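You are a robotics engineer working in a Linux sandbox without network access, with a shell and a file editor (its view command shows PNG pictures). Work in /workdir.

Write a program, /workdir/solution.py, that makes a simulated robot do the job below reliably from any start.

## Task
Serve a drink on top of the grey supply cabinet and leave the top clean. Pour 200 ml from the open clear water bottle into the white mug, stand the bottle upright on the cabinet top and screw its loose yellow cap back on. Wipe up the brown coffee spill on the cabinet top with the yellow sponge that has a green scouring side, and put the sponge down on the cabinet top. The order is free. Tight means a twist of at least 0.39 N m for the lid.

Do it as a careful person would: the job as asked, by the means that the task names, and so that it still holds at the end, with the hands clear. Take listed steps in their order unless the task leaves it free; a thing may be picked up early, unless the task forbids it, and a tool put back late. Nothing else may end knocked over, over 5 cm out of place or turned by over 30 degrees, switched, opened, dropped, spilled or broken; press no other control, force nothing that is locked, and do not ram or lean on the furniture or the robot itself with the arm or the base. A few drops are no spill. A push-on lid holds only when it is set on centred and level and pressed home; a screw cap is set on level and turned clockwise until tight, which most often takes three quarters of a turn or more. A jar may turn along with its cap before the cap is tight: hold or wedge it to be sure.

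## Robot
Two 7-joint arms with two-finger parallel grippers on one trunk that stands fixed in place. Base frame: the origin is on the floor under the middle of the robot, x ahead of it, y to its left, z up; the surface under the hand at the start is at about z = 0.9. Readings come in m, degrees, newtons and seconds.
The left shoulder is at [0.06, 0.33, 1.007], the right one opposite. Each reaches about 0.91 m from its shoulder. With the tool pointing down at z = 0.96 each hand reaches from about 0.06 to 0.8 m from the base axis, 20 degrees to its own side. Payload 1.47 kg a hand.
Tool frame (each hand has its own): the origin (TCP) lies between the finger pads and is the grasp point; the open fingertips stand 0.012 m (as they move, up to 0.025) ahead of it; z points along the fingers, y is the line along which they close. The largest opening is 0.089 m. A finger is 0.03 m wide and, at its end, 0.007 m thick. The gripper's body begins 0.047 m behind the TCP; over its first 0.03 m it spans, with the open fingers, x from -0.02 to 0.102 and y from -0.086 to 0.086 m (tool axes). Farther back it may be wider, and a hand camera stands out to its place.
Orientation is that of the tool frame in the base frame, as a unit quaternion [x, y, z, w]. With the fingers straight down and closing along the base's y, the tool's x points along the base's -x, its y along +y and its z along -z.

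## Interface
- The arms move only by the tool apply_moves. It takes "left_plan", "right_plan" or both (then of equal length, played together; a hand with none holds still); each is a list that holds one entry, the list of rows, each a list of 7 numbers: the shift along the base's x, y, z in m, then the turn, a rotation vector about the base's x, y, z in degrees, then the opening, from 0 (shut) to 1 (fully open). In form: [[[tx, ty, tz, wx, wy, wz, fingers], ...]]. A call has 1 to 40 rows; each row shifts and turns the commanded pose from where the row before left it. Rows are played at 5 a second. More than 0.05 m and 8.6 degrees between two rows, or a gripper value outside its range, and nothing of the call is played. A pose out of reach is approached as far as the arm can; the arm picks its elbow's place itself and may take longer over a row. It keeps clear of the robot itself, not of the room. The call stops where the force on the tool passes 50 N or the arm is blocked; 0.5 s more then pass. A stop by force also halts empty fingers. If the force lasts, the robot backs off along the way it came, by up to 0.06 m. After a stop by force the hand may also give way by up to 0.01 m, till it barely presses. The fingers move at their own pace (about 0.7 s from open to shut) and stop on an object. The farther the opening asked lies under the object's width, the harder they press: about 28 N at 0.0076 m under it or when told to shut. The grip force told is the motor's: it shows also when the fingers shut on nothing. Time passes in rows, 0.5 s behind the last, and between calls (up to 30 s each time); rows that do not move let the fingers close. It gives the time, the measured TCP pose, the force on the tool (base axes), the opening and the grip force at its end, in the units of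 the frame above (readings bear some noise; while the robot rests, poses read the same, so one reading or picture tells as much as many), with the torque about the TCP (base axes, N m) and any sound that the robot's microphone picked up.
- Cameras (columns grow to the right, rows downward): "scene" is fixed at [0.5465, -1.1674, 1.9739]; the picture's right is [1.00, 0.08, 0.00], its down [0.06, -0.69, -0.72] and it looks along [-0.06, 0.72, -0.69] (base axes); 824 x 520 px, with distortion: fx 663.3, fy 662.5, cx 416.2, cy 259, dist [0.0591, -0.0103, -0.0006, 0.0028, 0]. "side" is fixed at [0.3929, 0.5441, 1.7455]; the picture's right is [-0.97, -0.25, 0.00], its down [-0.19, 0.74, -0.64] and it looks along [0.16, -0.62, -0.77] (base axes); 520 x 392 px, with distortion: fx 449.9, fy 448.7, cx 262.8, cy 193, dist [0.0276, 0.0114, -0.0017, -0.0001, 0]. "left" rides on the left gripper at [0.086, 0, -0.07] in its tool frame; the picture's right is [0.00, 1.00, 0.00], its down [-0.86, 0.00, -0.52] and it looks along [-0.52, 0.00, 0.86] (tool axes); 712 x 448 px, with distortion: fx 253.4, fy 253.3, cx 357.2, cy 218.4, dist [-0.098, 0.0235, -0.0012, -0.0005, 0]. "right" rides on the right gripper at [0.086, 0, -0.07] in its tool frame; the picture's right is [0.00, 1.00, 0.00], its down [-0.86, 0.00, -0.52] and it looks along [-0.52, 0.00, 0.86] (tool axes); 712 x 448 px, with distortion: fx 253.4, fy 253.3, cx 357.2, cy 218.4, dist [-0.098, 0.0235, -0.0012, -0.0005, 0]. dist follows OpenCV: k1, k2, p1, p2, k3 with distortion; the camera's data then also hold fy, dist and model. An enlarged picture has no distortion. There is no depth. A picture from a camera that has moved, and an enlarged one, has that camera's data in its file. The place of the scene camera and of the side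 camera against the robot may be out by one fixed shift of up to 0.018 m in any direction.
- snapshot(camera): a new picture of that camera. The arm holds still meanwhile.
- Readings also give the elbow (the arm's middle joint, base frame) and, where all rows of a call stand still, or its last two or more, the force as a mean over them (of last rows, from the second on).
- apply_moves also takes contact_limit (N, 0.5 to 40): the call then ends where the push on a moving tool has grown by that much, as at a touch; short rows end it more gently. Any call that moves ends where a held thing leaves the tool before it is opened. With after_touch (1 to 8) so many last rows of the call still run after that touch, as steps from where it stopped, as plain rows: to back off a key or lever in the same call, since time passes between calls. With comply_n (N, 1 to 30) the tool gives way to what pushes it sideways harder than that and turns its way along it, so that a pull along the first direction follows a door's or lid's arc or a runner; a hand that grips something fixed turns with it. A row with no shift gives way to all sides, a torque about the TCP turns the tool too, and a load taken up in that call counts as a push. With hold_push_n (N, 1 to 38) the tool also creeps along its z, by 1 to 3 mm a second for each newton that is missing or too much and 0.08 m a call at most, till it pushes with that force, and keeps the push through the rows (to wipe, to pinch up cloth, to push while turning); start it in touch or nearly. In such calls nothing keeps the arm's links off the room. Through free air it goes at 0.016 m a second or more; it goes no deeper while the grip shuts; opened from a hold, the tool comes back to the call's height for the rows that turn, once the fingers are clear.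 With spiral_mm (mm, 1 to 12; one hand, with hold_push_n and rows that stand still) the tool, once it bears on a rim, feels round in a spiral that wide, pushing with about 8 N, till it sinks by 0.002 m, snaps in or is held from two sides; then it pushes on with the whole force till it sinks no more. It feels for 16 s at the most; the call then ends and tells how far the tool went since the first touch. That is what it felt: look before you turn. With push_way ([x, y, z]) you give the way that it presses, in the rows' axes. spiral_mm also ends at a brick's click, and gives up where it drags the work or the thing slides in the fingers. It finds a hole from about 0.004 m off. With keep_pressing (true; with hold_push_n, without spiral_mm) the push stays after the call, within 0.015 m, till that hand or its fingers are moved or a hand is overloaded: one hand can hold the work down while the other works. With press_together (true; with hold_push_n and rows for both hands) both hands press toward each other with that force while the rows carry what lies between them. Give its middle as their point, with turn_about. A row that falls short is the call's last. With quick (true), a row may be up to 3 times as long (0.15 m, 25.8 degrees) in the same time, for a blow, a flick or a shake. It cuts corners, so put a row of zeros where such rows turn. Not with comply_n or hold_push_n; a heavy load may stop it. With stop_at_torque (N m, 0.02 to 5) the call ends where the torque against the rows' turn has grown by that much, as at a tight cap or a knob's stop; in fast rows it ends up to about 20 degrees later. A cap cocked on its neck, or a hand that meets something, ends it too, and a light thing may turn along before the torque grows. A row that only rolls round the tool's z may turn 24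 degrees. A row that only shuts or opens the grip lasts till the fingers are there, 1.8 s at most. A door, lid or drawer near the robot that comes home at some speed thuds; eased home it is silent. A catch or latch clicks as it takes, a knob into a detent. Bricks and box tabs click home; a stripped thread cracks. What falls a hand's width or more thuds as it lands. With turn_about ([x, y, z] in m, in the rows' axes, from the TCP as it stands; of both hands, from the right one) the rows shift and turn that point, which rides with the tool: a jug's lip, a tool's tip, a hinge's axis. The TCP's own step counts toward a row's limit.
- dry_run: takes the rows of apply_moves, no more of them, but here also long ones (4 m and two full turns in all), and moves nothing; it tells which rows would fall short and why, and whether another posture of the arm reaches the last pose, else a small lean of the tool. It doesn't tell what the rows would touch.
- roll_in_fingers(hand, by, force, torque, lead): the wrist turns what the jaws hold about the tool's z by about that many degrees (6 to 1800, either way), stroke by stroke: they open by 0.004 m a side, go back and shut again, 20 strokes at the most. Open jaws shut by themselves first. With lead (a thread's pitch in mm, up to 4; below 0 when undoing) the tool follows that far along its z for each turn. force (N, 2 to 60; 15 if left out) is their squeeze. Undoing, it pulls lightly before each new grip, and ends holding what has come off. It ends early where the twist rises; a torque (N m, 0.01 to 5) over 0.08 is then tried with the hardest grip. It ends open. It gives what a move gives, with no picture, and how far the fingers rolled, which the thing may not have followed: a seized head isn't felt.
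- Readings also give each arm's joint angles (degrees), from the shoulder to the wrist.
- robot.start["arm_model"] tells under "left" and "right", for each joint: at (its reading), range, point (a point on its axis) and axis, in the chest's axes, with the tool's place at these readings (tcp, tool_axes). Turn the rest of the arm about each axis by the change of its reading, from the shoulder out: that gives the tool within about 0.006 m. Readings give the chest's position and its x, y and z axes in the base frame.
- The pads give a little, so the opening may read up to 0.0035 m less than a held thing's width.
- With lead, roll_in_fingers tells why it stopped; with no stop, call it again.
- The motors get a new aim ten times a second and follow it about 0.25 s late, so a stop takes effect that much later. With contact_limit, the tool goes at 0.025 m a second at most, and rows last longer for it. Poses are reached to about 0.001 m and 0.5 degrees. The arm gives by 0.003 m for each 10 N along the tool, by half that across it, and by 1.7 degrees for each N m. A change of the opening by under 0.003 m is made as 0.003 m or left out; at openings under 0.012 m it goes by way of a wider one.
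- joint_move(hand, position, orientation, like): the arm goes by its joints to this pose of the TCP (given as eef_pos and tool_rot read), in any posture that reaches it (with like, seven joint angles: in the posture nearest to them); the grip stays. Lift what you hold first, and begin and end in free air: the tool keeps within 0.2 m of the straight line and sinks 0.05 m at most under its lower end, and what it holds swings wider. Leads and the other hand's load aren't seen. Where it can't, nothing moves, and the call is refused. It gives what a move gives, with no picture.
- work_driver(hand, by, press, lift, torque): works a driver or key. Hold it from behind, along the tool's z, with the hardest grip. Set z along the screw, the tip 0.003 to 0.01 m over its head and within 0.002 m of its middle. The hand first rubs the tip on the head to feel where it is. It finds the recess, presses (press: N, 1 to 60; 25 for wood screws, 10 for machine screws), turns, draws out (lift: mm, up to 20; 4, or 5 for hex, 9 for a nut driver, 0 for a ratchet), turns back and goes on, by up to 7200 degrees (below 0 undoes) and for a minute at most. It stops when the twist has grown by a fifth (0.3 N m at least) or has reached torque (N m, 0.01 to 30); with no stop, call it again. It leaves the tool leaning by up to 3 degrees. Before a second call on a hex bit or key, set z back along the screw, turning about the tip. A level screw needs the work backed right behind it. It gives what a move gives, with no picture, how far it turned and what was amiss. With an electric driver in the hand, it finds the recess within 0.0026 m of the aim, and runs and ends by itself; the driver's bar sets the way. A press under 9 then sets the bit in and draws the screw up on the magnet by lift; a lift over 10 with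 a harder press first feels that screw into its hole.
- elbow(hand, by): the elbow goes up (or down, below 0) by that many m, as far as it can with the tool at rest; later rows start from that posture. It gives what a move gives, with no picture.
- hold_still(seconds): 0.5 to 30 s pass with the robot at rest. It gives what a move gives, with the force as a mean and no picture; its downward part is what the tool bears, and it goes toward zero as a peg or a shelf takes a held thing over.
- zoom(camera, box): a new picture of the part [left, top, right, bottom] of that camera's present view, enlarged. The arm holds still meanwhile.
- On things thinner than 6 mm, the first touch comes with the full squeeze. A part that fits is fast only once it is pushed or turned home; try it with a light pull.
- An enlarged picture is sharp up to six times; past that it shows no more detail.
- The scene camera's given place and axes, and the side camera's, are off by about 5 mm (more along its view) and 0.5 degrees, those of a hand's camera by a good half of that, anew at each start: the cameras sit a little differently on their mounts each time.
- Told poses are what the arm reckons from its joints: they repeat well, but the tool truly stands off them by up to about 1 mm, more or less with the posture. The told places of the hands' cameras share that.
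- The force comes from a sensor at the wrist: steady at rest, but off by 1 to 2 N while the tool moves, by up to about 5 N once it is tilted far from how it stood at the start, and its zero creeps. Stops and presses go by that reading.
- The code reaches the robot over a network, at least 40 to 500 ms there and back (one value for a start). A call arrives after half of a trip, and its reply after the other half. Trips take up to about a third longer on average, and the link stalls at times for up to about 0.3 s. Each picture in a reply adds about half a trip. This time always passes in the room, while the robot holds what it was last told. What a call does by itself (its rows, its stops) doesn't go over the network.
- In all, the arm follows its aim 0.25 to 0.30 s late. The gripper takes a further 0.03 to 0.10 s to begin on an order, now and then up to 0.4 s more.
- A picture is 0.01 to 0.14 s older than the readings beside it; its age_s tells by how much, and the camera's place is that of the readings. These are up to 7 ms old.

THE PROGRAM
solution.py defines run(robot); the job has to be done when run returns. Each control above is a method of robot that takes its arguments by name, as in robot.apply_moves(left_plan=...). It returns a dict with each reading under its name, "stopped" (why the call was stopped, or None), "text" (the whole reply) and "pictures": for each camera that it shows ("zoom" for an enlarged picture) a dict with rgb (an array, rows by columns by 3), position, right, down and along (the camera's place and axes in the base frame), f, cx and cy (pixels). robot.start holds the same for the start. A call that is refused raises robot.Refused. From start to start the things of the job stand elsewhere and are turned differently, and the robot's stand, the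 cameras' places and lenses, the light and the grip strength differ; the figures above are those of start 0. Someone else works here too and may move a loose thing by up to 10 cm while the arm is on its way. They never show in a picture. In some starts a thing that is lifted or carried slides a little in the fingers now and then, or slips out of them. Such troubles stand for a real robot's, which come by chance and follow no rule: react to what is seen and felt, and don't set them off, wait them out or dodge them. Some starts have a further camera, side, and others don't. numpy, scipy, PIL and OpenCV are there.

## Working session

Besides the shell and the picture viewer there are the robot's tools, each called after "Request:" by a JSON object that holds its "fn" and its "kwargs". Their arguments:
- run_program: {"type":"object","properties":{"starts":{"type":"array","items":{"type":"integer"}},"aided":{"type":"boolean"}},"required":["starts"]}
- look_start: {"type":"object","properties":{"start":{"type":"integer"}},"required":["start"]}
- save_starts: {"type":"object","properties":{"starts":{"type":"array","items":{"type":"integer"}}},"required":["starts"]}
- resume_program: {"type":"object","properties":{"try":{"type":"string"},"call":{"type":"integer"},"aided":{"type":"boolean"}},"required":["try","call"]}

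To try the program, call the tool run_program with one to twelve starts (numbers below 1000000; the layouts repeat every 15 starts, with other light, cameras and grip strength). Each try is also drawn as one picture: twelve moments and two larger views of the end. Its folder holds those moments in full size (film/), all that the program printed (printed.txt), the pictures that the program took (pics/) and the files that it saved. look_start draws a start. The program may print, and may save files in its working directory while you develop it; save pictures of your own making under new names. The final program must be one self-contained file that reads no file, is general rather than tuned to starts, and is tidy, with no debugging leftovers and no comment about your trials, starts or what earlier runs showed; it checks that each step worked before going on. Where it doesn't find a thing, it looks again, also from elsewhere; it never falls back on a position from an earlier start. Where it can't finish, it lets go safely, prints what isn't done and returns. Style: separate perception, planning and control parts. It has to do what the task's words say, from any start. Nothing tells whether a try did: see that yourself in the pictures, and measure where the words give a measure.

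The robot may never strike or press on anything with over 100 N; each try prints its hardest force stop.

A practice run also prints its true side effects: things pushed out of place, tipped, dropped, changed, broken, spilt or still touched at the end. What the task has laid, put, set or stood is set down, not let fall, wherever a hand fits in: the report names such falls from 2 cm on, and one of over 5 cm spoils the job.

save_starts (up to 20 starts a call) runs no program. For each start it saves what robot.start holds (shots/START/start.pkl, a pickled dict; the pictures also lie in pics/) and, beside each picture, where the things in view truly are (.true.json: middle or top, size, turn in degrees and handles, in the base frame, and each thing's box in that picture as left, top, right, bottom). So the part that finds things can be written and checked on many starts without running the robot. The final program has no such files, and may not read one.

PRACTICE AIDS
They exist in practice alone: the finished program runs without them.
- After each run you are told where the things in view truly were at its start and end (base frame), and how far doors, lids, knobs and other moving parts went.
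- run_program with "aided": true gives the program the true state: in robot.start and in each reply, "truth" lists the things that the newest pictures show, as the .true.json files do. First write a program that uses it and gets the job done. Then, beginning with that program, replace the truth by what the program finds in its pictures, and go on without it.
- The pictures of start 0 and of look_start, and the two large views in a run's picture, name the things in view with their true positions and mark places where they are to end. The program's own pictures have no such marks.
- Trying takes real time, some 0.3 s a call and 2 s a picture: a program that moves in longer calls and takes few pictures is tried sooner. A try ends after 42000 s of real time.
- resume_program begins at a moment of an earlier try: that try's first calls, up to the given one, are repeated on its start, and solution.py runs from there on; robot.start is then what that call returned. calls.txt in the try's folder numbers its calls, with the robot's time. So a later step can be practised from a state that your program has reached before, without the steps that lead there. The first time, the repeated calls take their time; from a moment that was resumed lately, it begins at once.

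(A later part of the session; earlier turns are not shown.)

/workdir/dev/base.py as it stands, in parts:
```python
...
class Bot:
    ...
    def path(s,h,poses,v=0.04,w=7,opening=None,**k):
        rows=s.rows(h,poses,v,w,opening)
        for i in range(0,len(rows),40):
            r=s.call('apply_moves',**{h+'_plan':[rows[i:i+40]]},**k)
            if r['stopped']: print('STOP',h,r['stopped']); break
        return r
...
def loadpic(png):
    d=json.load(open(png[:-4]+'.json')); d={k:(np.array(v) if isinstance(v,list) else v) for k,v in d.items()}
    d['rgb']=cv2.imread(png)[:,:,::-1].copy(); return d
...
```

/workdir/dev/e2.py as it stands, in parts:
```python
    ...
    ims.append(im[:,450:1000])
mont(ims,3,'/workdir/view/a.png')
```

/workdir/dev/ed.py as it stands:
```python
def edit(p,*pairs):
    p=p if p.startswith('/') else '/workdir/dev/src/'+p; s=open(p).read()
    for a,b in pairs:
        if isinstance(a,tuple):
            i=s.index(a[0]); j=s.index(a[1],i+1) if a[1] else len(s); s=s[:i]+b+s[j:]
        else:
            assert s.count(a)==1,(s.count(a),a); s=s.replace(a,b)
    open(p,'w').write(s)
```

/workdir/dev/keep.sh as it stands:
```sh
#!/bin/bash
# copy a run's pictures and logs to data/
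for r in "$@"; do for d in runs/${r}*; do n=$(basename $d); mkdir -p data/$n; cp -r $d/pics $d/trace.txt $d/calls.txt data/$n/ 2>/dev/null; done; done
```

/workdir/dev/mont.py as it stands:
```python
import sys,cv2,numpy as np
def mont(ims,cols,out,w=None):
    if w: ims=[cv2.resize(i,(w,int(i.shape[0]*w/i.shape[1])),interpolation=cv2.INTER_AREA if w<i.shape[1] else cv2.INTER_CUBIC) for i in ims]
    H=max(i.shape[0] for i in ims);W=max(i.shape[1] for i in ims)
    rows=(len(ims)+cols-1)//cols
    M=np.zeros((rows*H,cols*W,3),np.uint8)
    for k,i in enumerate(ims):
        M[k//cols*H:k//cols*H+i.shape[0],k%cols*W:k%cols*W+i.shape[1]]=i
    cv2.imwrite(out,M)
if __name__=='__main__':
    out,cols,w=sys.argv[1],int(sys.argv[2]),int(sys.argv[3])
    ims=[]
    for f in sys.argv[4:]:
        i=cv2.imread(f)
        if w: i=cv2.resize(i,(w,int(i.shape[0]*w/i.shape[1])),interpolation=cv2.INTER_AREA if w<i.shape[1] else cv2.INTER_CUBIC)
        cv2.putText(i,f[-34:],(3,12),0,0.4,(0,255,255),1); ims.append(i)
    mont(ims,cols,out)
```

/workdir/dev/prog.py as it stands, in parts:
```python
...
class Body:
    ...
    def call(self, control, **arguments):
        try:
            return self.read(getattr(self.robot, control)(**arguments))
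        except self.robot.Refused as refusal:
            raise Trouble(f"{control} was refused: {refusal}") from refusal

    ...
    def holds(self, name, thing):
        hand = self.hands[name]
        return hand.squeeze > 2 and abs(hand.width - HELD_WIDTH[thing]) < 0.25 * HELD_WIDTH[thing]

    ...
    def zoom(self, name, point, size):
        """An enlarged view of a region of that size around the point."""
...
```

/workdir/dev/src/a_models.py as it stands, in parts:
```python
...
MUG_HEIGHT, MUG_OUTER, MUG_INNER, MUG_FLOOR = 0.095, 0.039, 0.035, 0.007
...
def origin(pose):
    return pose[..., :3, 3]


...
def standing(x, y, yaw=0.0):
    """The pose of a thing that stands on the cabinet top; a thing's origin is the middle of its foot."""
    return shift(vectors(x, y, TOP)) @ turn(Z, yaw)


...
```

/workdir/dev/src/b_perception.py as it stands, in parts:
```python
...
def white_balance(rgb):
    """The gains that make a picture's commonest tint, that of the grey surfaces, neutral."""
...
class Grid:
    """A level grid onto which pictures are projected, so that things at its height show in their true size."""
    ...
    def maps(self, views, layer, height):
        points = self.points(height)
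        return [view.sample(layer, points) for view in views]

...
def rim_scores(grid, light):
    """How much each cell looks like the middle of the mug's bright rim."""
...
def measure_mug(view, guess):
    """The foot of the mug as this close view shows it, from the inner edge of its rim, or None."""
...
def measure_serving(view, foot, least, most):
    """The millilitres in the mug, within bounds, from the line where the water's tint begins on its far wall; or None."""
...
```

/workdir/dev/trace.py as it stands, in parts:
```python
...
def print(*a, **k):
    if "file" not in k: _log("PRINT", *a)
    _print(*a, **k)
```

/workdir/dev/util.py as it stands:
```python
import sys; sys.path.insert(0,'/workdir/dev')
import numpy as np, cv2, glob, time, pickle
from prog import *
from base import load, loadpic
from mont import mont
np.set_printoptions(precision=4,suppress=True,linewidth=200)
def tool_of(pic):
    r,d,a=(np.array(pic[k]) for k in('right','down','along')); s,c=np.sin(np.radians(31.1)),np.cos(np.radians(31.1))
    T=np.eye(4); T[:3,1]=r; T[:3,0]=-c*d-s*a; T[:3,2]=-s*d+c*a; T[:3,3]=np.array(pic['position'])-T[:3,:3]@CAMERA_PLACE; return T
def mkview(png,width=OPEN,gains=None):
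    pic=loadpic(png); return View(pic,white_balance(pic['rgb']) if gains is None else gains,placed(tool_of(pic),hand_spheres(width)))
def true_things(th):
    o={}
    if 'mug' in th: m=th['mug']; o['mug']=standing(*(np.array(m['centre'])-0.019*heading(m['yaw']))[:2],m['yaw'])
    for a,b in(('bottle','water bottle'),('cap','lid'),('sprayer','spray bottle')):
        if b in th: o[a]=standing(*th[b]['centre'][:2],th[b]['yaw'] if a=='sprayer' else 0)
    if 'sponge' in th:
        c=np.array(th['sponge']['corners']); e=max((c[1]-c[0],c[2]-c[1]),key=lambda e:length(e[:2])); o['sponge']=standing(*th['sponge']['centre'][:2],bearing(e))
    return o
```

```bash
cd /workdir && sed -n '/^\[43 68s\] < survey/,/^\[63 98s\]/p' runs/021_start2/trace.txt | cut -c1-190; sed -n '/^\[215 350s\] < survey/,/^\[236 /p' runs/021_start2/trace.txt | cut -c1-190; ls data/021_start2/pics | grep -c png; grep -c -E 'zoom|snapshot' runs/021_start2/calls.txt; grep -n -E 'zoom' runs/021_start2/calls.txt | head -12 | tr '\n' ' '; ls data/021_start2/pics | grep zoom.png | head -12 | tr '\n' ' '
```

```text
[43 68s] < survey {mug:[ 0.5751 -0.0793  0.9   ], bottle:[ 0.684  -0.0555  0.9   ], cap:[ 0.4303 -0.1219  0.9   ], sponge:[0.3876 0.1017 0.9   ], sprayer:[0.6096 0.1082 0.9   ]}
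[43 68s] > start_on left _ where it should go
[45 71s]      l [0.3008 0.3405 1.2792] [  47  -34  -22   88  -14  123 -160] w0.0718/0 [ 0.2 -0.2 -0.3]  
[45 71s] < start_on [0.3  0.34 1.28]{}
[45 71s] > grasp right bottle
[45 71s] > start_on right _ the bottle
[47 76s]      r [ 0.6343 -0.1263  1.0716] [  60    6  -56  123  110   55 -127] w0.0887/0 [0.1 0.1 0.8]  
[47 76s] < start_on [ 0.684  -0.0555  1.022 ]{opening:1.0000}
[47 76s] > make_sure_nothing_moved
[49 76s] < make_sure_nothing_moved _
[49 76s] > refine right bottle _
[49 76s] > sight_from_side right
[50 76s] < sight_from_side [ 0.684  -0.0555  0.9   ]
[50 76s] < refine [ 0.684  -0.0555  0.9   ]
[51 78s]      r [ 0.6343 -0.1257  1.0718] [  60    6  -56  123  110   55 -127] w0.0887/0 [0.1 0.  0.8]  
[52 83s]      r [ 0.6843 -0.0559  1.022 ] [  58   26  -51  112  125   60 -126] w0.0887/0 [ 0.4 -0.2  1. ]  
[52 83s] > sight_from_side right 0.0220
[53 83s] < sight_from_side [ 0.6847 -0.0545  0.9   ]
[53 83s] > weigh right
[54 85s] < weigh -100.9174
[55 87s]      r [ 0.6846 -0.0567  1.0224] [  57   26  -50  111  124   61 -126] w0.0596/9 [ 0.9 -0.9  3.7]  
[56 89s]      r [ 0.6844 -0.0565  1.0224] [  57   26  -51  111  124   61 -126] w0.0577/17 [ 0.3 -1.6  3.7]  
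[56 89s] > load_mark right
[57 89s] < load_mark [-0.1206 -0.0009  0.0394]
[58 91s]      r [ 0.684  -0.0561  1.0618] [  59   22  -52  110  120   57 -122] w0.0577/17 [ 0.3 -0.1 -2.6]  
[58 91s] > weigh right
[59 93s] < weigh 268.0938
[59 93s] > start_on right _ the mug
[61 95s]      r [ 0.6631 -0.0686  1.1501] [  62   10  -53  108  105   50 -113] w0.0577/18 [ 0.8 -0.1 -2.7]  
[62 97s]      r [ 0.54   -0.0763  1.1959] [  67  -26  -40  127   85   24 -107] w0.0570/15 [ 0.8 -0.2 -2.2]  
[63 98s]      r [ 0.561  -0.1048  1.154 ] [  68  -22  -49  128   89   34 -116] w0.0570/16 [ 0.7  0.4 -3. ]  
[215 350s] < survey {mug:[ 0.5751 -0.0811  0.9   ], bottle:[ 0.4607 -0.1923  0.9   ], cap:[ 0.4303 -0.1222  0.9   ], sponge:[0.3873 0.1015 0.9   ], sprayer:[0.6036 0.1094 0.9   ]}
[215 350s] > start_on left _ where it should go
[217 355s]      l [0.3081 0.1448 1.3112] [ 15 -13  16  68   4 124 -31] w0.0884/0 [ 0.7  0.6 -0.2]  
[218 358s]      l [0.3005 0.2896 1.3159] [-15 -23  13  76   6 127  54] w0.0884/0 [ 1.1  0.5 -0.5]  
[219 362s]      l [0.3004 0.3388 1.2803] [-52 -34  22  88  15 123 155] w0.0884/0 [ 0.4  0.6 -0.1]  
[219 362s] < start_on [0.3  0.34 1.28]{}
[219 362s] > grasp right bottle
[219 362s] > start_on right _ the bottle
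[221 364s]      r [ 0.3328 -0.2033  1.1805] [  37  -32  -17  111    9   99 -141] w0.0887/0 [ 0.  -0.6 -0.5]  
[222 367s]      r [ 0.3054 -0.2023  1.0736] [  17  -59  -30  160   43   71 -125] w0.0887/0 [ 0.2 -0.7  0.3]  
[223 369s]      r [ 0.4035 -0.274   1.0144] [  24  -44  -56  167   74   56 -138] w0.0887/0 [ 0.1 -0.6  0.5]  
[223 369s] < start_on [ 0.4607 -0.1923  1.014 ]{opening:1.0000}
[223 369s] > make_sure_nothing_moved
[225 369s] < make_sure_nothing_moved _
[225 369s] > refine right bottle _
[225 369s] > sight_from_side right
[226 369s] < sight_from_side [ 0.4684 -0.1987  0.9   ]
[226 369s] < refine [ 0.4684 -0.1987  0.9   ]
[227 371s]      r [ 0.4115 -0.2811  1.0132] [  26  -42  -59  164   74   57 -138] w0.0887/0 [ 0.4 -0.5  0.4]  
[228 376s]      r [ 0.4685 -0.198   1.0151] [  47  -29  -54  158  103   53 -151] w0.0887/0 [ 0.  -1.   0.5]  
[228 376s] > sight_from_side right 0.0220
[229 376s] < sight_from_side [ 0.4686 -0.1988  0.9   ]
[229 376s] > weigh right
[230 378s] < weigh -43.8328
[231 380s]      r [ 0.4684 -0.1983  1.0153] [  47  -29  -54  158  103   54 -151] w0.0588/8 [ 0.1 -0.8  0.5]  
[232 382s]      r [ 0.4681 -0.1988  1.0156] [  47  -29  -54  158  103   54 -151] w0.0570/18 [-0.5 -1.4  3.2]  
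[232 382s] > load_mark right
[233 382s] < load_mark [-0.1308 -0.0016  0.0031]
[234 384s]      r [ 0.4682 -0.1993  1.0559] [  43  -36  -47  157  101   47 -144] w0.0514/0 [ 0.5 -0.5  0. ] stopped in row 5 (right hand): the held thing left the tool; the commanded pose is
[234 384s] ! serve the bottle slipped out of the right hand
[234 384s] PRINT Trouble in pouring 200 ml: the bottle slipped out of the right hand.
[234 384s] > free_hands
[234 384s] > start_on right _ where it should go
[236 389s]      r [ 0.3005 -0.3396  1.2798] [  50  -35  -23   88  -15  123 -158] w0.0514/0 [-0.1 -0.6 -1. ]  
171
167
37:37 64.1 s zoom 50:50 76.9 s zoom 53:53 82.7 s zoom 57:57 88.8 s zoom 72:72 115.5 s zoom 73:73 115.9 s zoom 109:109 171.4 s zoom 112:112 177.2 s zoom 116:116 183.0 s zoom 131:131 210.4 s zoom 166:166 264.3 s zoom 169:169 270.1 s zoom 046_zoom.png 061_zoom.png 065_zoom.png 070_zoom.png 089_zoom.png 090_zoom.png 132_zoom.png 136_zoom.png 141_zoom.png 158_zoom.png 197_zoom.png 201_zoom.png 
```

```bash
cd /workdir && cat > dev/show.py <<'E'
"""show.py run cols width call... : montage of the pictures taken at these calls"""
import sys,glob,os,cv2
sys.path.insert(0,'/workdir/dev')
from mont import mont
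def pics_of(run):
    d=[p for p in (f'/workdir/data/{run}',f'/workdir/runs/{run}') if os.path.isdir(p+'/pics')][0]
    calls=[int(l.split()[0]) for l in open(d+'/calls.txt') if 'zoom' in l or 'snapshot' in l]
    files=sorted((f for f in glob.glob(d+'/pics/*.png') if not os.path.basename(f).startswith('000_')),key=lambda f:int(os.path.basename(f).split('_')[0]))
    return dict(zip(calls[::-1],files[::-1]))
if __name__=='__main__':
    run,cols,w=sys.argv[1],int(sys.argv[2]),int(sys.argv[3]); ims=[]
    for c in sys.argv[4:]:
        if not c.isdigit(): run=c; continue
        i=cv2.imread(pics_of(run)[int(c)]); i=cv2.resize(i,(w,int(i.shape[0]*w/i.shape[1])),interpolation=cv2.INTER_AREA)
        cv2.putText(i,f'{run} {c}',(3,12),0,0.45,(0,255,255),1); ims.append(i)
    mont(ims,cols,'/workdir/view/a.png')
E
grep -n "closure\|sprayer is not" runs/021_start[02]/trace.txt | grep PRINT | cut -c1-90 | head; python dev/show.py 021_start2 4 400 53 57 116 131 188 189 229 233 276 021_start0 117 120 197
```

```text
runs/021_start0/trace.txt:78:[51 88s] PRINT Trouble in pouring 200 ml: the sprayer is not 
runs/021_start0/trace.txt:657:[387 593s] PRINT Trouble in screwing the cap on: the sprayer
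runs/021_start0/trace.txt:773:[459 728s] PRINT closure 13.4
runs/021_start0/trace.txt:850:[503 811s] PRINT closure 13.4
runs/021_start0/trace.txt:927:[547 894s] PRINT closure 12.8
runs/021_start0/trace.txt:1004:[591 977s] PRINT closure 13.8
runs/021_start0/trace.txt:1085:[639 1064s] PRINT closure 14.8
runs/021_start2/trace.txt:664:[427 676s] PRINT Trouble in screwing the cap on: the sprayer
runs/021_start2/trace.txt:710:[454 712s] PRINT Trouble in screwing the cap on: the sprayer
runs/021_start2/trace.txt:845:[536 850s] PRINT closure 16.2Traceback (most recent call last):
  File "/workdir/dev/show.py", line 14, in <module>
    i=cv2.imread(pics_of(run)[int(c)]); i=cv2.resize(i,(w,int(i.shape[0]*w/i.shape[1])),interpolation=cv2.INTER_AREA)
                 ~~~~~~~~~~~~^^^^^^^^
KeyError: 197
```

View /workdir/view/a.png

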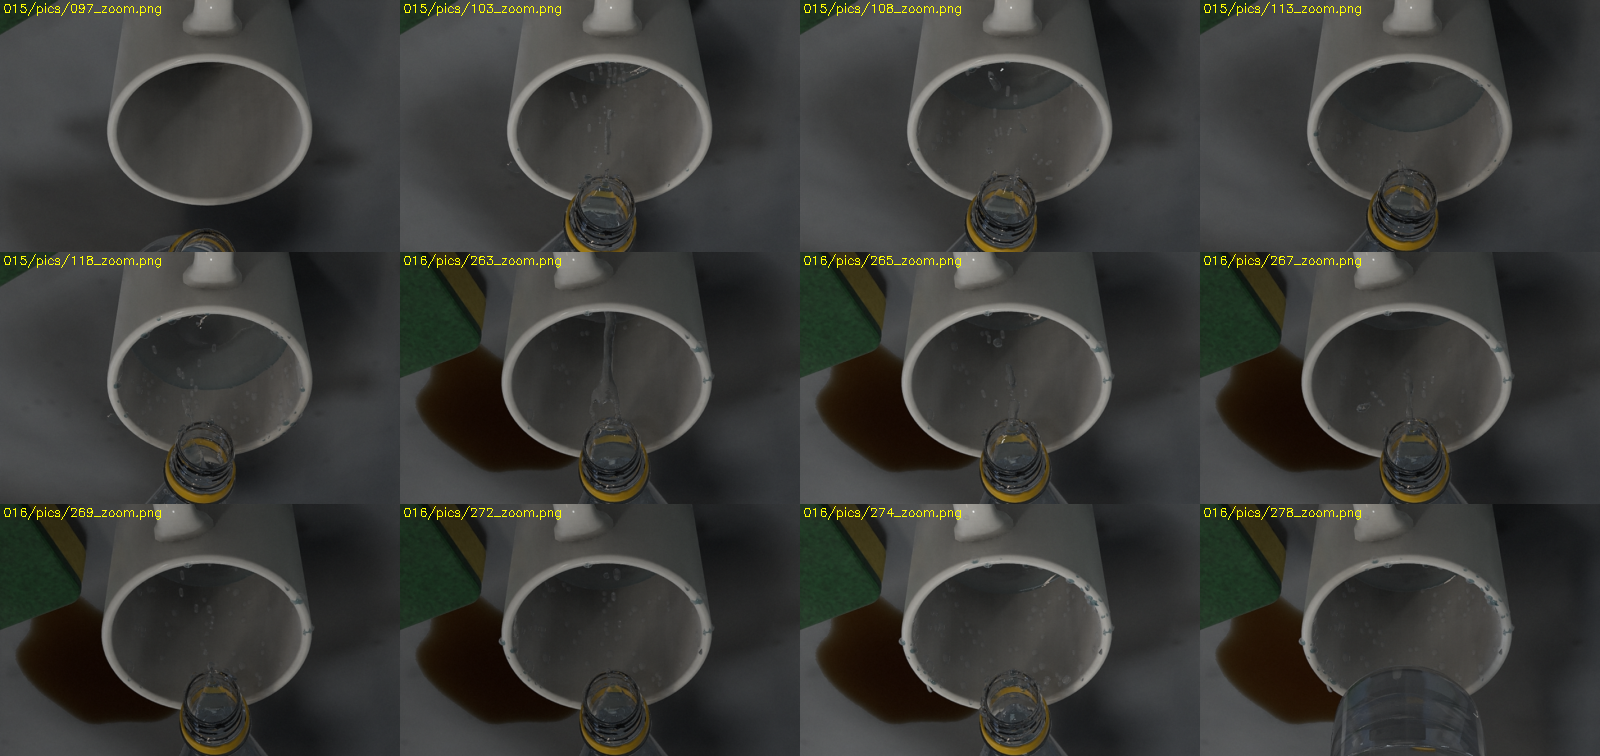

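```bash
cd /workdir && python dev/show.py 021_start2 4 400 53 57 116 131 188 189 233 276 536 021_start0 120 196 459 2>&1 | tail -1; sed -n '115,121p;194,199p' runs/021_start0/calls.txt | tr '\n' ' '
```

```text
115 181.9 s zoom 116 183.2 s apply_moves 117 183.5 s zoom 118 184.1 s zoom 119 185.9 s apply_moves 120 186.2 s zoom 121 191.6 s apply_moves 194 304.1 s apply_moves 195 304.4 s zoom 196 305.1 s zoom 197 306.4 s apply_moves 198 306.8 s zoom 199 307.4 s zoom 
```

View /workdir/view/a.png

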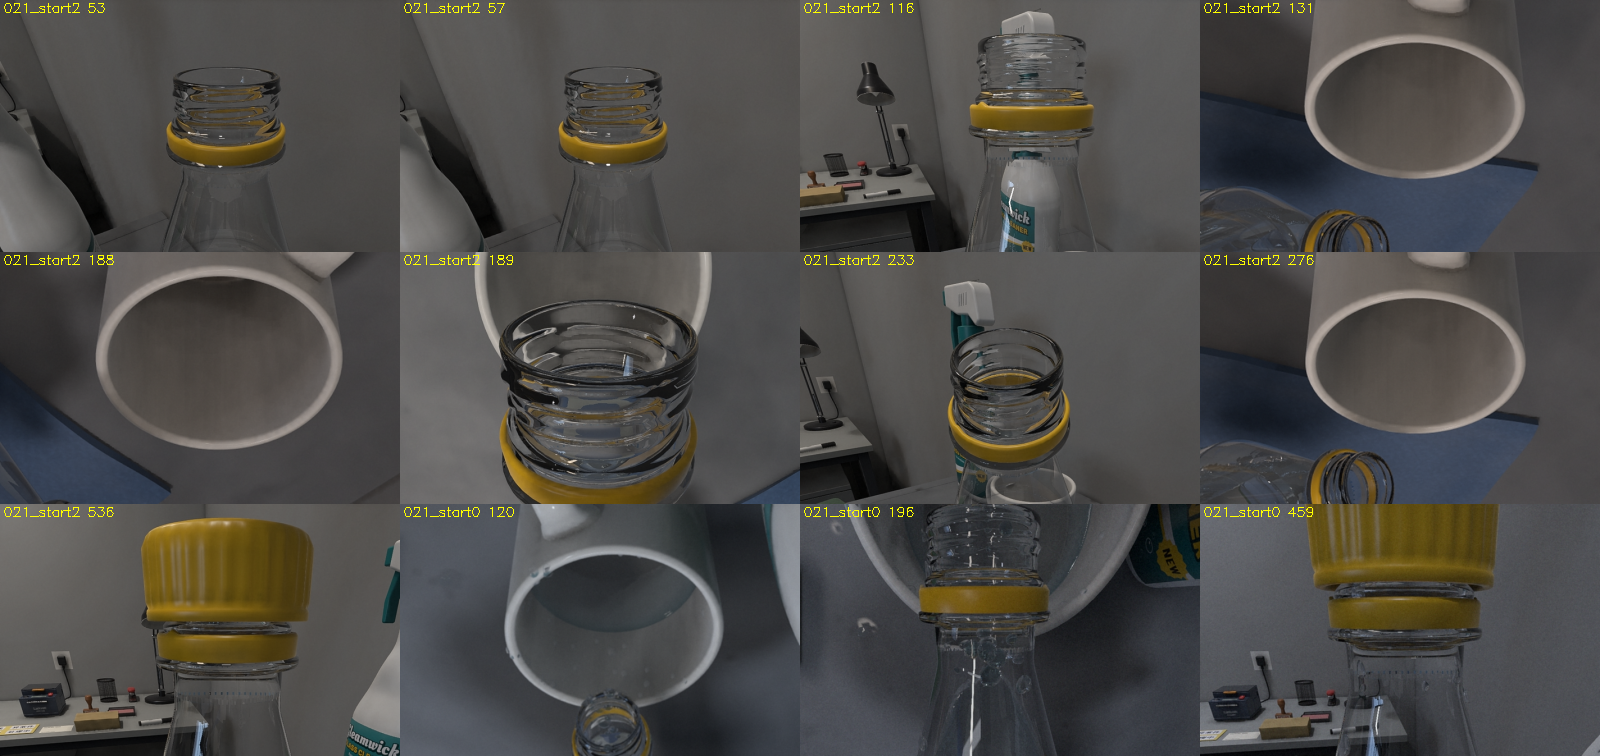

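```bash
cd /workdir && cat > dev/t6.py <<'E'
from util import *
from show import pics_of
P=pics_of('021_start2')
for c in (173,189,226,229,233):
    p=loadpic(P[c]); T=tool_of(p); print(c,P[c][-14:],origin(T),T[:3,2],p['f'],p['cx'],p['cy'])
print([c for c in sorted(P) if 190<c<250])
E
cd dev && python t6.py; cd ..; sed -n '/^\[191 312s\] PRINT Trouble/,/^\[209 /p' runs/021_start2/trace.txt | cut -c1-170;  python dev/show.py 021_start2 3 530 215 225 226 229 233 245
```

```text
173 s/205_zoom.png [ 0.5048 -0.148   1.0142] [ 0.4995  0.8664 -0.0002] 502.6 406.0 473.4
189 s/223_zoom.png [ 0.5188 -0.179   1.0103] [ 0.1424  0.2574 -0.9558] 516.0 351.4 482.3
226 s/263_zoom.png [ 0.4037 -0.2729  1.0143] [ 0.5724  0.8199 -0.0044] 798.3 374.8 714.1
229 s/267_zoom.png [ 0.4686 -0.1972  1.0153] [ 0.5773  0.8164 -0.0057] 494.4 377.8 465.3
233 s/271_zoom.png [ 0.4684 -0.1981  1.0156] [ 0.5778  0.8162 -0.0015] 494.6 381.2 465.3
[198, 199, 214, 215, 224, 225, 226, 229, 233, 244, 245]
[191 312s] PRINT Trouble in pouring 200 ml: the bottle has slid to the fingertips.
[191 312s] > free_hands
[191 312s] > start_on left _ where it should go
[193 315s]      l [0.3007 0.3391 1.2804] [-53 -34  22  88  15 123 154] w0.0884/0 [0.4 0.3 0. ]  
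[193 315s] < start_on [0.3  0.34 1.28]{}
[193 315s] > set_down right _
[193 315s] > start_on right _ a place for the bottle
[195 318s]      r [ 0.5053 -0.2198  1.1326] [  37  -29  -43  143   89   57 -125] w0.0585/17 [ 0.6 -0.6 -2.7]  
[196 319s]      r [ 0.4945 -0.2106  1.1401] [  36  -32  -40  145   89   54 -124] w0.0585/17 [ 0.6 -0.9 -3.2]  
[197 320s]      r [ 0.4977 -0.1735  1.0669] [  42  -23  -45  149  101   58 -140] w0.0585/17 [ 0.3 -0.6 -2.9]  
[197 320s] < start_on [ 0.4977 -0.1733  1.027 ]{}
[197 320s] > make_sure_nothing_moved
[199 320s] < make_sure_nothing_moved _
[200 322s]      r [ 0.4982 -0.1736  1.0521] [  43  -20  -46  149  102   61 -142] w0.0585/17 [ 0.3 -0.5 -3.1]  
[200 322s] > lower right [ 0.4977 -0.1733  1.027 ] 0.0120 3.5000
[201 326s]      r [ 0.4981 -0.1732  1.0162] [  44  -12  -49  150  105   68 -147] w0.0585/17 [ 0.8 -0.5 -2.4] stopped in row 13 (right hand): the force on the tool changed
[201 326s] < lower -0.0108
[201 326s] > let_go right
[202 327s]      r [ 0.498  -0.1732  1.0162] [  44  -12  -49  150  105   68 -147] w0.0887/0 [ 0.2 -0.5  0.5]  
[203 329s]      r [ 0.4532 -0.2516  1.016 ] [  32  -21  -55  155   86   71 -143] w0.0887/0 [ 0.4 -0.4  0.5]  
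[203 329s] > start_on right _ where it should go
[205 331s]      r [ 0.4605 -0.2169  1.0851] [  34  -21  -45  136   63   74 -136] w0.0887/0 [ 0.4 -0.5  0.2]  
[206 334s]      r [ 0.2703 -0.366   1.1797] [  30  -46  -28  113   -2  113 -155] w0.0887/0 [ 0.1 -0.5 -0.6]  
[207 336s]      r [ 0.3    -0.3392  1.2808] [  39  -32  -19   88  -12  122 -164] w0.0887/0 [-0.1 -1.1 -0.2]  
[207 336s] < start_on [ 0.3  -0.34  1.28]{}
[207 336s] > serve
[207 336s] > survey _
[207 336s] > start_on left _ where it should go
[209 340s]      l [0.2695 0.2609 1.3453] [-18 -22  18  66   9 134  76] w0.0884/0 [ 0.7  0.7 -0.3]  
```

View /workdir/view/a.png

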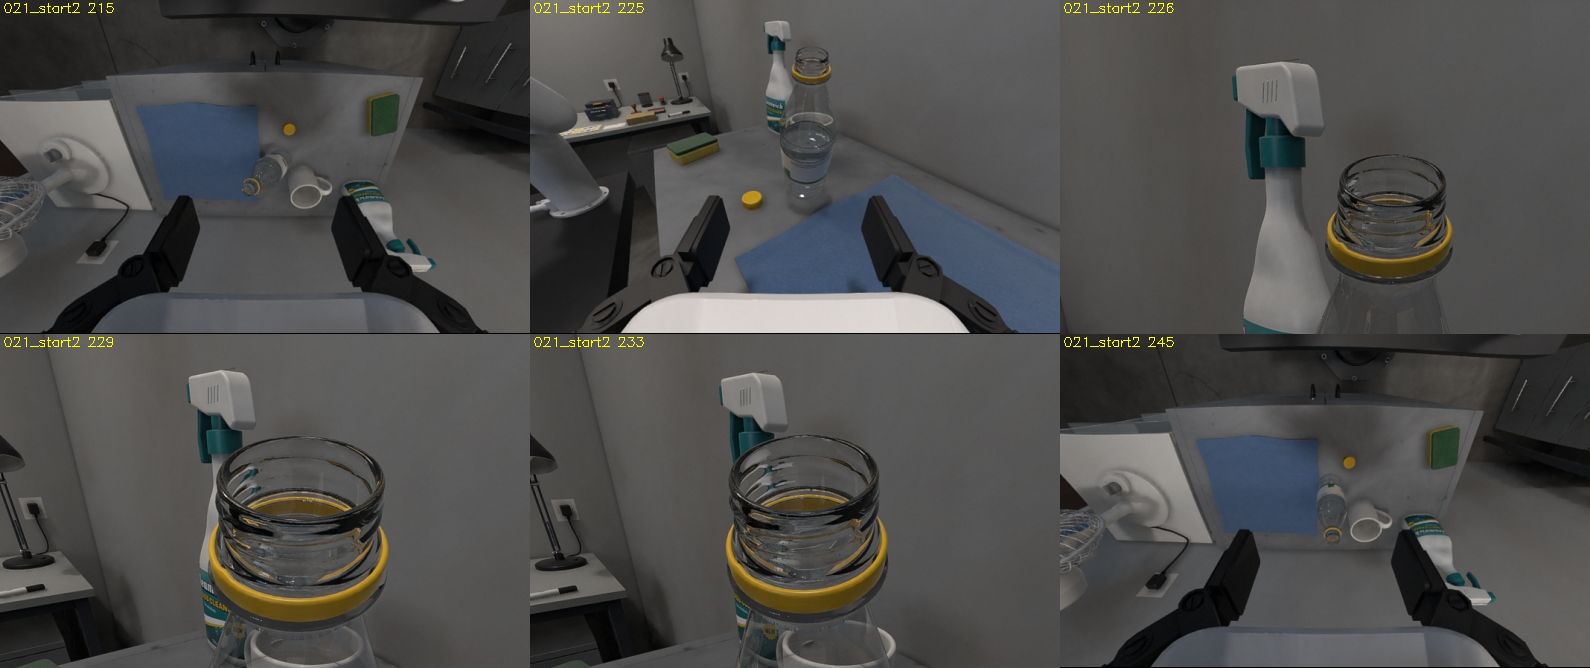

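```bash
cd /workdir
cat > solution.py <<'E'
import numpy as np
from scipy.spatial.transform import Rotation as R
def run(robot):
    s = robot.start; y = R.from_quat(s["right_tool_rot"]).as_matrix()[:, 1]
    op = (s["right_gripper_width"] - s["right_gripper_force"] / 3684) / .0887
    print(s["right_gripper_width"], s["right_gripper_force"], op)
    def go(d, n, z=0):
        r = robot.apply_moves(right_plan=[[[0, 0, z / n, *(-y * d / n), op]] * n])
        return f"{np.dot(r['right_ft_torque'], y):.3f}" + ("!" if r["stopped"] else "")
    go(0, 3, 0.06)
    for k in range(3):
        print(*[go(10, 3) for _ in range(6)], "|", go(-60, 15), robot.hold_still(seconds=1)["right_gripper_force"])
    print(*[go(d, 16) for d in (64, -64) * 8])
    robot.zoom(camera="right", box=[200, 0, 520, 200])
E
```

```text
(no output)
```

Request:
{"fn": "resume_program", "kwargs": {"try": "021_start2", "call": 179}}

```text
start 2: the program ran to its end; ended at 388 s after 42 calls; force stops 0; side effects: water bottle is still touched; picture: runs/022_start2/film.png
truly, at the start (base frame, m): water bottle middle [0.691, -0.049, 1.006], turned 106.0 degrees; mug middle [0.576, -0.058, 0.947], turned 93.0 degrees; supply cabinet top top [0.523, -0.18, 0.9], turned -90.0 degrees; sponge middle [0.388, 0.1, 0.916]; spray bottle trigger middle [0.62, 0.147, 1.125], turned to -0.0 degrees (shut 0.0, open 20.0); lid middle [0.43, -0.12, 0.906], turned 90.0 degrees; spray bottle middle [0.62, 0.11, 1.035], turned -90.0 degrees; dust cloth middle [0.519, -0.349, 0.903], its own corners [[0.675, -0.507, 0.903], [0.677, -0.205, 0.903], [0.373, -0.197, 0.904], [0.371, -0.499, 0.904]], 100% lying open
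truly, at the end (base frame, m): water bottle middle [0.564, -0.1, 1.195], turned 94.0 degrees; mug middle [0.576, -0.058, 0.947], turned 93.0 degrees; supply cabinet top top [0.523, -0.18, 0.9], turned -90.0 degrees; sponge middle [0.386, 0.106, 0.916]; spray bottle trigger middle [0.62, 0.147, 1.125], turned to -0.0 degrees (shut 0.0, open 20.0); spray bottle middle [0.62, 0.11, 1.035], turned -90.0 degrees; lid middle [0.43, -0.12, 0.906], turned 90.0 degrees; dust cloth middle [0.519, -0.349, 0.903], its own corners [[0.675, -0.507, 0.903], [0.677, -0.205, 0.903], [0.373, -0.197, 0.904], [0.371, -0.499, 0.904]], 100% lying open
truly, parts that move: spray bottle trigger turns from 0 (shut) to 20 (open) degrees: -0 at the start, -0 to -0 on the way, -0 at the end
0.0585 17.3 0.6065841868367675
0.034 0.057 0.136 0.109 0.195 0.246 | -0.117 18.1
-0.032 0.012 0.076 0.157 0.115 0.196 | -0.071 17.7
-0.014 0.026 0.069 0.082 0.222 0.217 | -0.112 17.5
0.169 -0.170 0.128 -0.148 0.180 -0.165 0.202 -0.139 0.206 -0.085 0.181 -0.153 0.263 -0.134 0.258 -0.103
```

```bash
cd /workdir && python -c "
import cv2
i=cv2.imread('runs/022_start2/film.png'); cv2.imwrite('view/a.png',i[600:])"
```

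```text
(no output)
```

View /workdir/view/a.png

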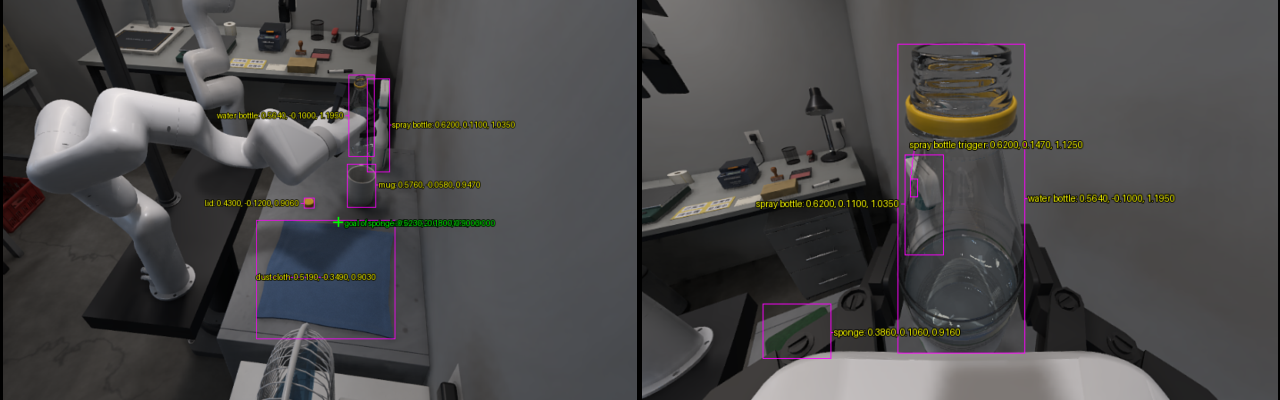

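```bash
cd /workdir && cat > solution.py <<'E'
import numpy as np
from scipy.spatial.transform import Rotation as R
def run(robot):
    s = robot.start; y = R.from_quat(s["right_tool_rot"]).as_matrix()[:, 1]
    op = (s["right_gripper_width"] - s["right_gripper_force"] / 3684) / .0887
    tilt = 0
    def go(d, n, z=0):
        nonlocal tilt; tilt += d
        r = robot.apply_moves(right_plan=[[[0, 0, z / n, *(-y * d / n), op]] * n])
        q = robot.snapshot(camera="right"); b = [t for t in q["truth"] if t["name"] == "water bottle"][0]
        loc = R.from_quat(r["right_tool_rot"]).inv().apply(np.array(b["centre"]) - r["right_eef_pos"])
        print(round(r["t"]), tilt, b["tilt"], (loc * 1e3).round(), r["right_gripper_force"], r["stopped"] or "", end=" | ")
    go(0, 3, 0.06); go(0, 3, 0.06); go(0, 3, -0.06); go(0, 3, 0.06); go(0, 3, -0.06)
    for k in range(2):
        for d in (20, 20, 10, 10, 10, -10, -20, -40): go(d, abs(d) // 3)
        print()
E
```

```text
(no output)
```

Request:
{"fn": "resume_program", "kwargs": {"try": "021_start2", "call": 179, "aided": true}}

```text
start 2: the program ran to its end; ended at 323 s after 42 calls; force stops 0; side effects: water bottle is still touched; picture: runs/023_start2/film.png
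truly, at the start (base frame, m): water bottle middle [0.691, -0.049, 1.006], turned 106.0 degrees; mug middle [0.576, -0.058, 0.947], turned 93.0 degrees; supply cabinet top top [0.523, -0.18, 0.9], turned -90.0 degrees; sponge middle [0.388, 0.1, 0.916]; spray bottle trigger middle [0.62, 0.147, 1.125], turned to -0.0 degrees (shut 0.0, open 20.0); lid middle [0.43, -0.12, 0.906], turned 90.0 degrees; spray bottle middle [0.62, 0.11, 1.035], turned -90.0 degrees; dust cloth middle [0.519, -0.349, 0.903], its own corners [[0.675, -0.507, 0.903], [0.677, -0.205, 0.903], [0.373, -0.197, 0.904], [0.371, -0.499, 0.904]], 100% lying open
truly, at the end (base frame, m): water bottle middle [0.565, -0.1, 1.195], turned 90.0 degrees; mug middle [0.576, -0.058, 0.947], turned 93.0 degrees; supply cabinet top top [0.523, -0.18, 0.9], turned -90.0 degrees; sponge middle [0.386, 0.106, 0.916]; spray bottle trigger middle [0.62, 0.147, 1.125], turned to -0.0 degrees (shut 0.0, open 20.0); spray bottle middle [0.62, 0.11, 1.035], turned -90.0 degrees; lid middle [0.43, -0.12, 0.906], turned 90.0 degrees; dust cloth middle [0.519, -0.349, 0.903], its own corners [[0.675, -0.507, 0.903], [0.677, -0.205, 0.903], [0.373, -0.197, 0.904], [0.371, -0.499, 0.904]], 100% lying open
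truly, parts that move: spray bottle trigger turns from 0 (shut) to 20 (open) degrees: -0 at the start, -0 to -0 on the way, -0 at the end
286 0 0 [-7. -0.  4.] 17.1  | 288 0 0 [-7. -0.  4.] 16.7  | 289 0 0 [-7. -0.  4.] 17.5  | 291 0 0 [-11.  -1.   4.] 17.5  | 292 0 0 [-11.  -0.   4.] 17.8  | 294 20 19 [-11.   0.   4.] 17.5  | 296 40 40 [-11.  -1.   3.] 17.8  | 298 50 50 [-11.  -1.   4.] 17.4  | 299 60 60 [-11.  -1.   4.] 17.6  | 301 70 69 [-12.  -0.   4.] 17.4  | 302 60 59 [-12.  -1.   3.] 17.1  | 304 40 34 [-12.  -0.   6.] 17.7  | 308 0 7 [-11.  -0.   6.] 17.7  | 
310 20 13 [-11.  -0.   5.] 18.1  | 312 40 33 [-12.  -0.   6.] 17.7  | 313 50 43 [-11.   0.   5.] 17.7  | 315 60 53 [-11.  -1.   6.] 17.1  | 316 70 63 [-12.  -0.   6.] 18.1  | 318 60 53 [-12.   0.   5.] 18.0  | 320 40 33 [-12.  -1.   5.] 17.6  | 323 0 6 [-12.  -1.   5.] 17.8  |
```

```bash
cd /workdir
dev/keep.sh 023; cat > dev/t7.py <<'E'
from util import *
from show import pics_of
import re,sys
def level_calls(run):
    out=[];mug=None
    for l in open(f'/workdir/data/{run}/trace.txt'):
        m=re.search(r'< survey \{mug:\[(.*?)\]',l)
        if m: mug=np.array(m[1].split(),float)
        m=re.match(r'\[(\d+) \S+ > read_level',l)
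        if m: out.append((int(m[1])+1,mug))
    return out
if __name__=='__main__':
  for run in sys.argv[1:]:
    P=pics_of(run); g=white_balance(loadpic(f'/workdir/data/{run}/pics/000_left.png')['rgb'])
    for c,mug in level_calls(run):
        v=mkview(P[c],gains=g); guess=standing(*mug[:2])
        grid = Grid(origin(guess) - 0.065, origin(guess) + 0.065, 0.001)
        sc=rim_scores(grid, grid.maps([v], "light", MUG_HEIGHT)[0])
        f=measure_mug(v,guess)
        print(c,f'{np.nanmax(sc):.2f}',None if f is None else ((f-mug)*1e3).round(1),None if f is None else np.round(measure_serving(v,f,0,300) or -1),end=' | ')
    print()
E
cd dev; python t7.py 021_start0 021_start2
```

```text
89 0.98 [ 7.4  8.4 11.5] -1 | 93 0.95 [ 5.1  0.1 -1.3] -1 | 96 0.83 [ 5.9  0.2 -1.1] -1 | 99 0.83 [ 8.2 11.7 14.4] 54.0 | 102 0.85 [ 5.8  0.1 -1.2] 89.0 | 105 0.81 [ 4.3  0.8 -0. ] 115.0 | 108 0.87 [ 4.6  0.5 -0.3] 140.0 | 111 0.84 [ 4.3  0.7 -0.1] 161.0 | 114 0.86 [ 5.3  0.7 -0.4] 179.0 | 117 0.82 [3.5 1.4 2.3] 189.0 | 120 0.91 [ 8.2 11.9 15.5] 185.0 | 173 0.95 [ 5.3 10.8 12.2] 180.0 | 177 0.84 [ 5.3 10.1 11.6] 180.0 | 180 0.92 [ 6.1  0.6 -1.7] 190.0 | 183 0.89 [5.7 4.  2.9] 188.0 | 186 0.90 [ 5.9  1.7 -0.2] 190.0 | 189 0.91 [ 4.9 10.5 12.2] 179.0 | 192 0.92 [3.3 1.  0.9] 186.0 | 195 0.90 [ 5.9  1.4 -0.6] 190.0 | 198 0.86 [ 5.6  1.5 -0.5] 190.0 | 201 0.87 [ 5.5  1.2 -0.3] 195.0 | 204 0.90 [ 5.9  1.1 -1. ] 198.0 | 233 0.94 [-1.6  7.9 12. ] 179.0 | 272 0.93 [3.9 1.8 0.3] 188.0 | 276 0.85 [4.8 4.3 2.4] 190.0 | 279 0.85 [3.4 1.5 1.2] 183.0 | 282 0.84 [ 5.6  1.7 -0.9] 190.0 | 285 0.87 [3.1 3.  3. ] 184.0 | 288 0.86 [4.8 4.8 3. ] 189.0 | 291 0.86 [5.  5.  3.4] 189.0 | 294 0.90 [ 4.6 11.8 13.1] 180.0 | 297 0.88 [5.2 4.2 2.3] 190.0 | 300 0.85 [ 5.2  1.9 -0.7] 199.0 | 303 0.85 [ 4.6 12.2 13.4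] 189.0 | 307 0.90 [5.5 2.6 0.1] 200.0 | 310 0.84 [ 5.6  2.1 -0.6] 200.0 | 314 0.86 [3.6 2.9 1.4] 190.0 | 317 0.86 [3.3 2.8 1.8] 190.0 | 320 0.86 [ 4.7  2.2 -0.2] 192.0 | 323 0.85 [ 5.6  2.2 -0.3] 202.0 | 351 0.93 [1.2 3.7 1.5] 194.0 | 
72 1.00 [-0.9  8.8  8. ] -1 | 131 0.99 [-2.8 16.1 12.5] -1 | 188 1.00 [-4.9  9.6 10.6] -1 | 276 0.99 [-2.5 15.8 12.3] -1 | 333 0.99 [-2.2 15.8 12.2] -1 | 337 0.99 [-1.8 15.  11.6] -1 | 340 0.98 [-2.1 15.1 11.6] -1 | 343 0.98 [-0.3 10.4  8.2] -1 | 346 0.96 [-0.5 10.3  8. ] -1 | 
```

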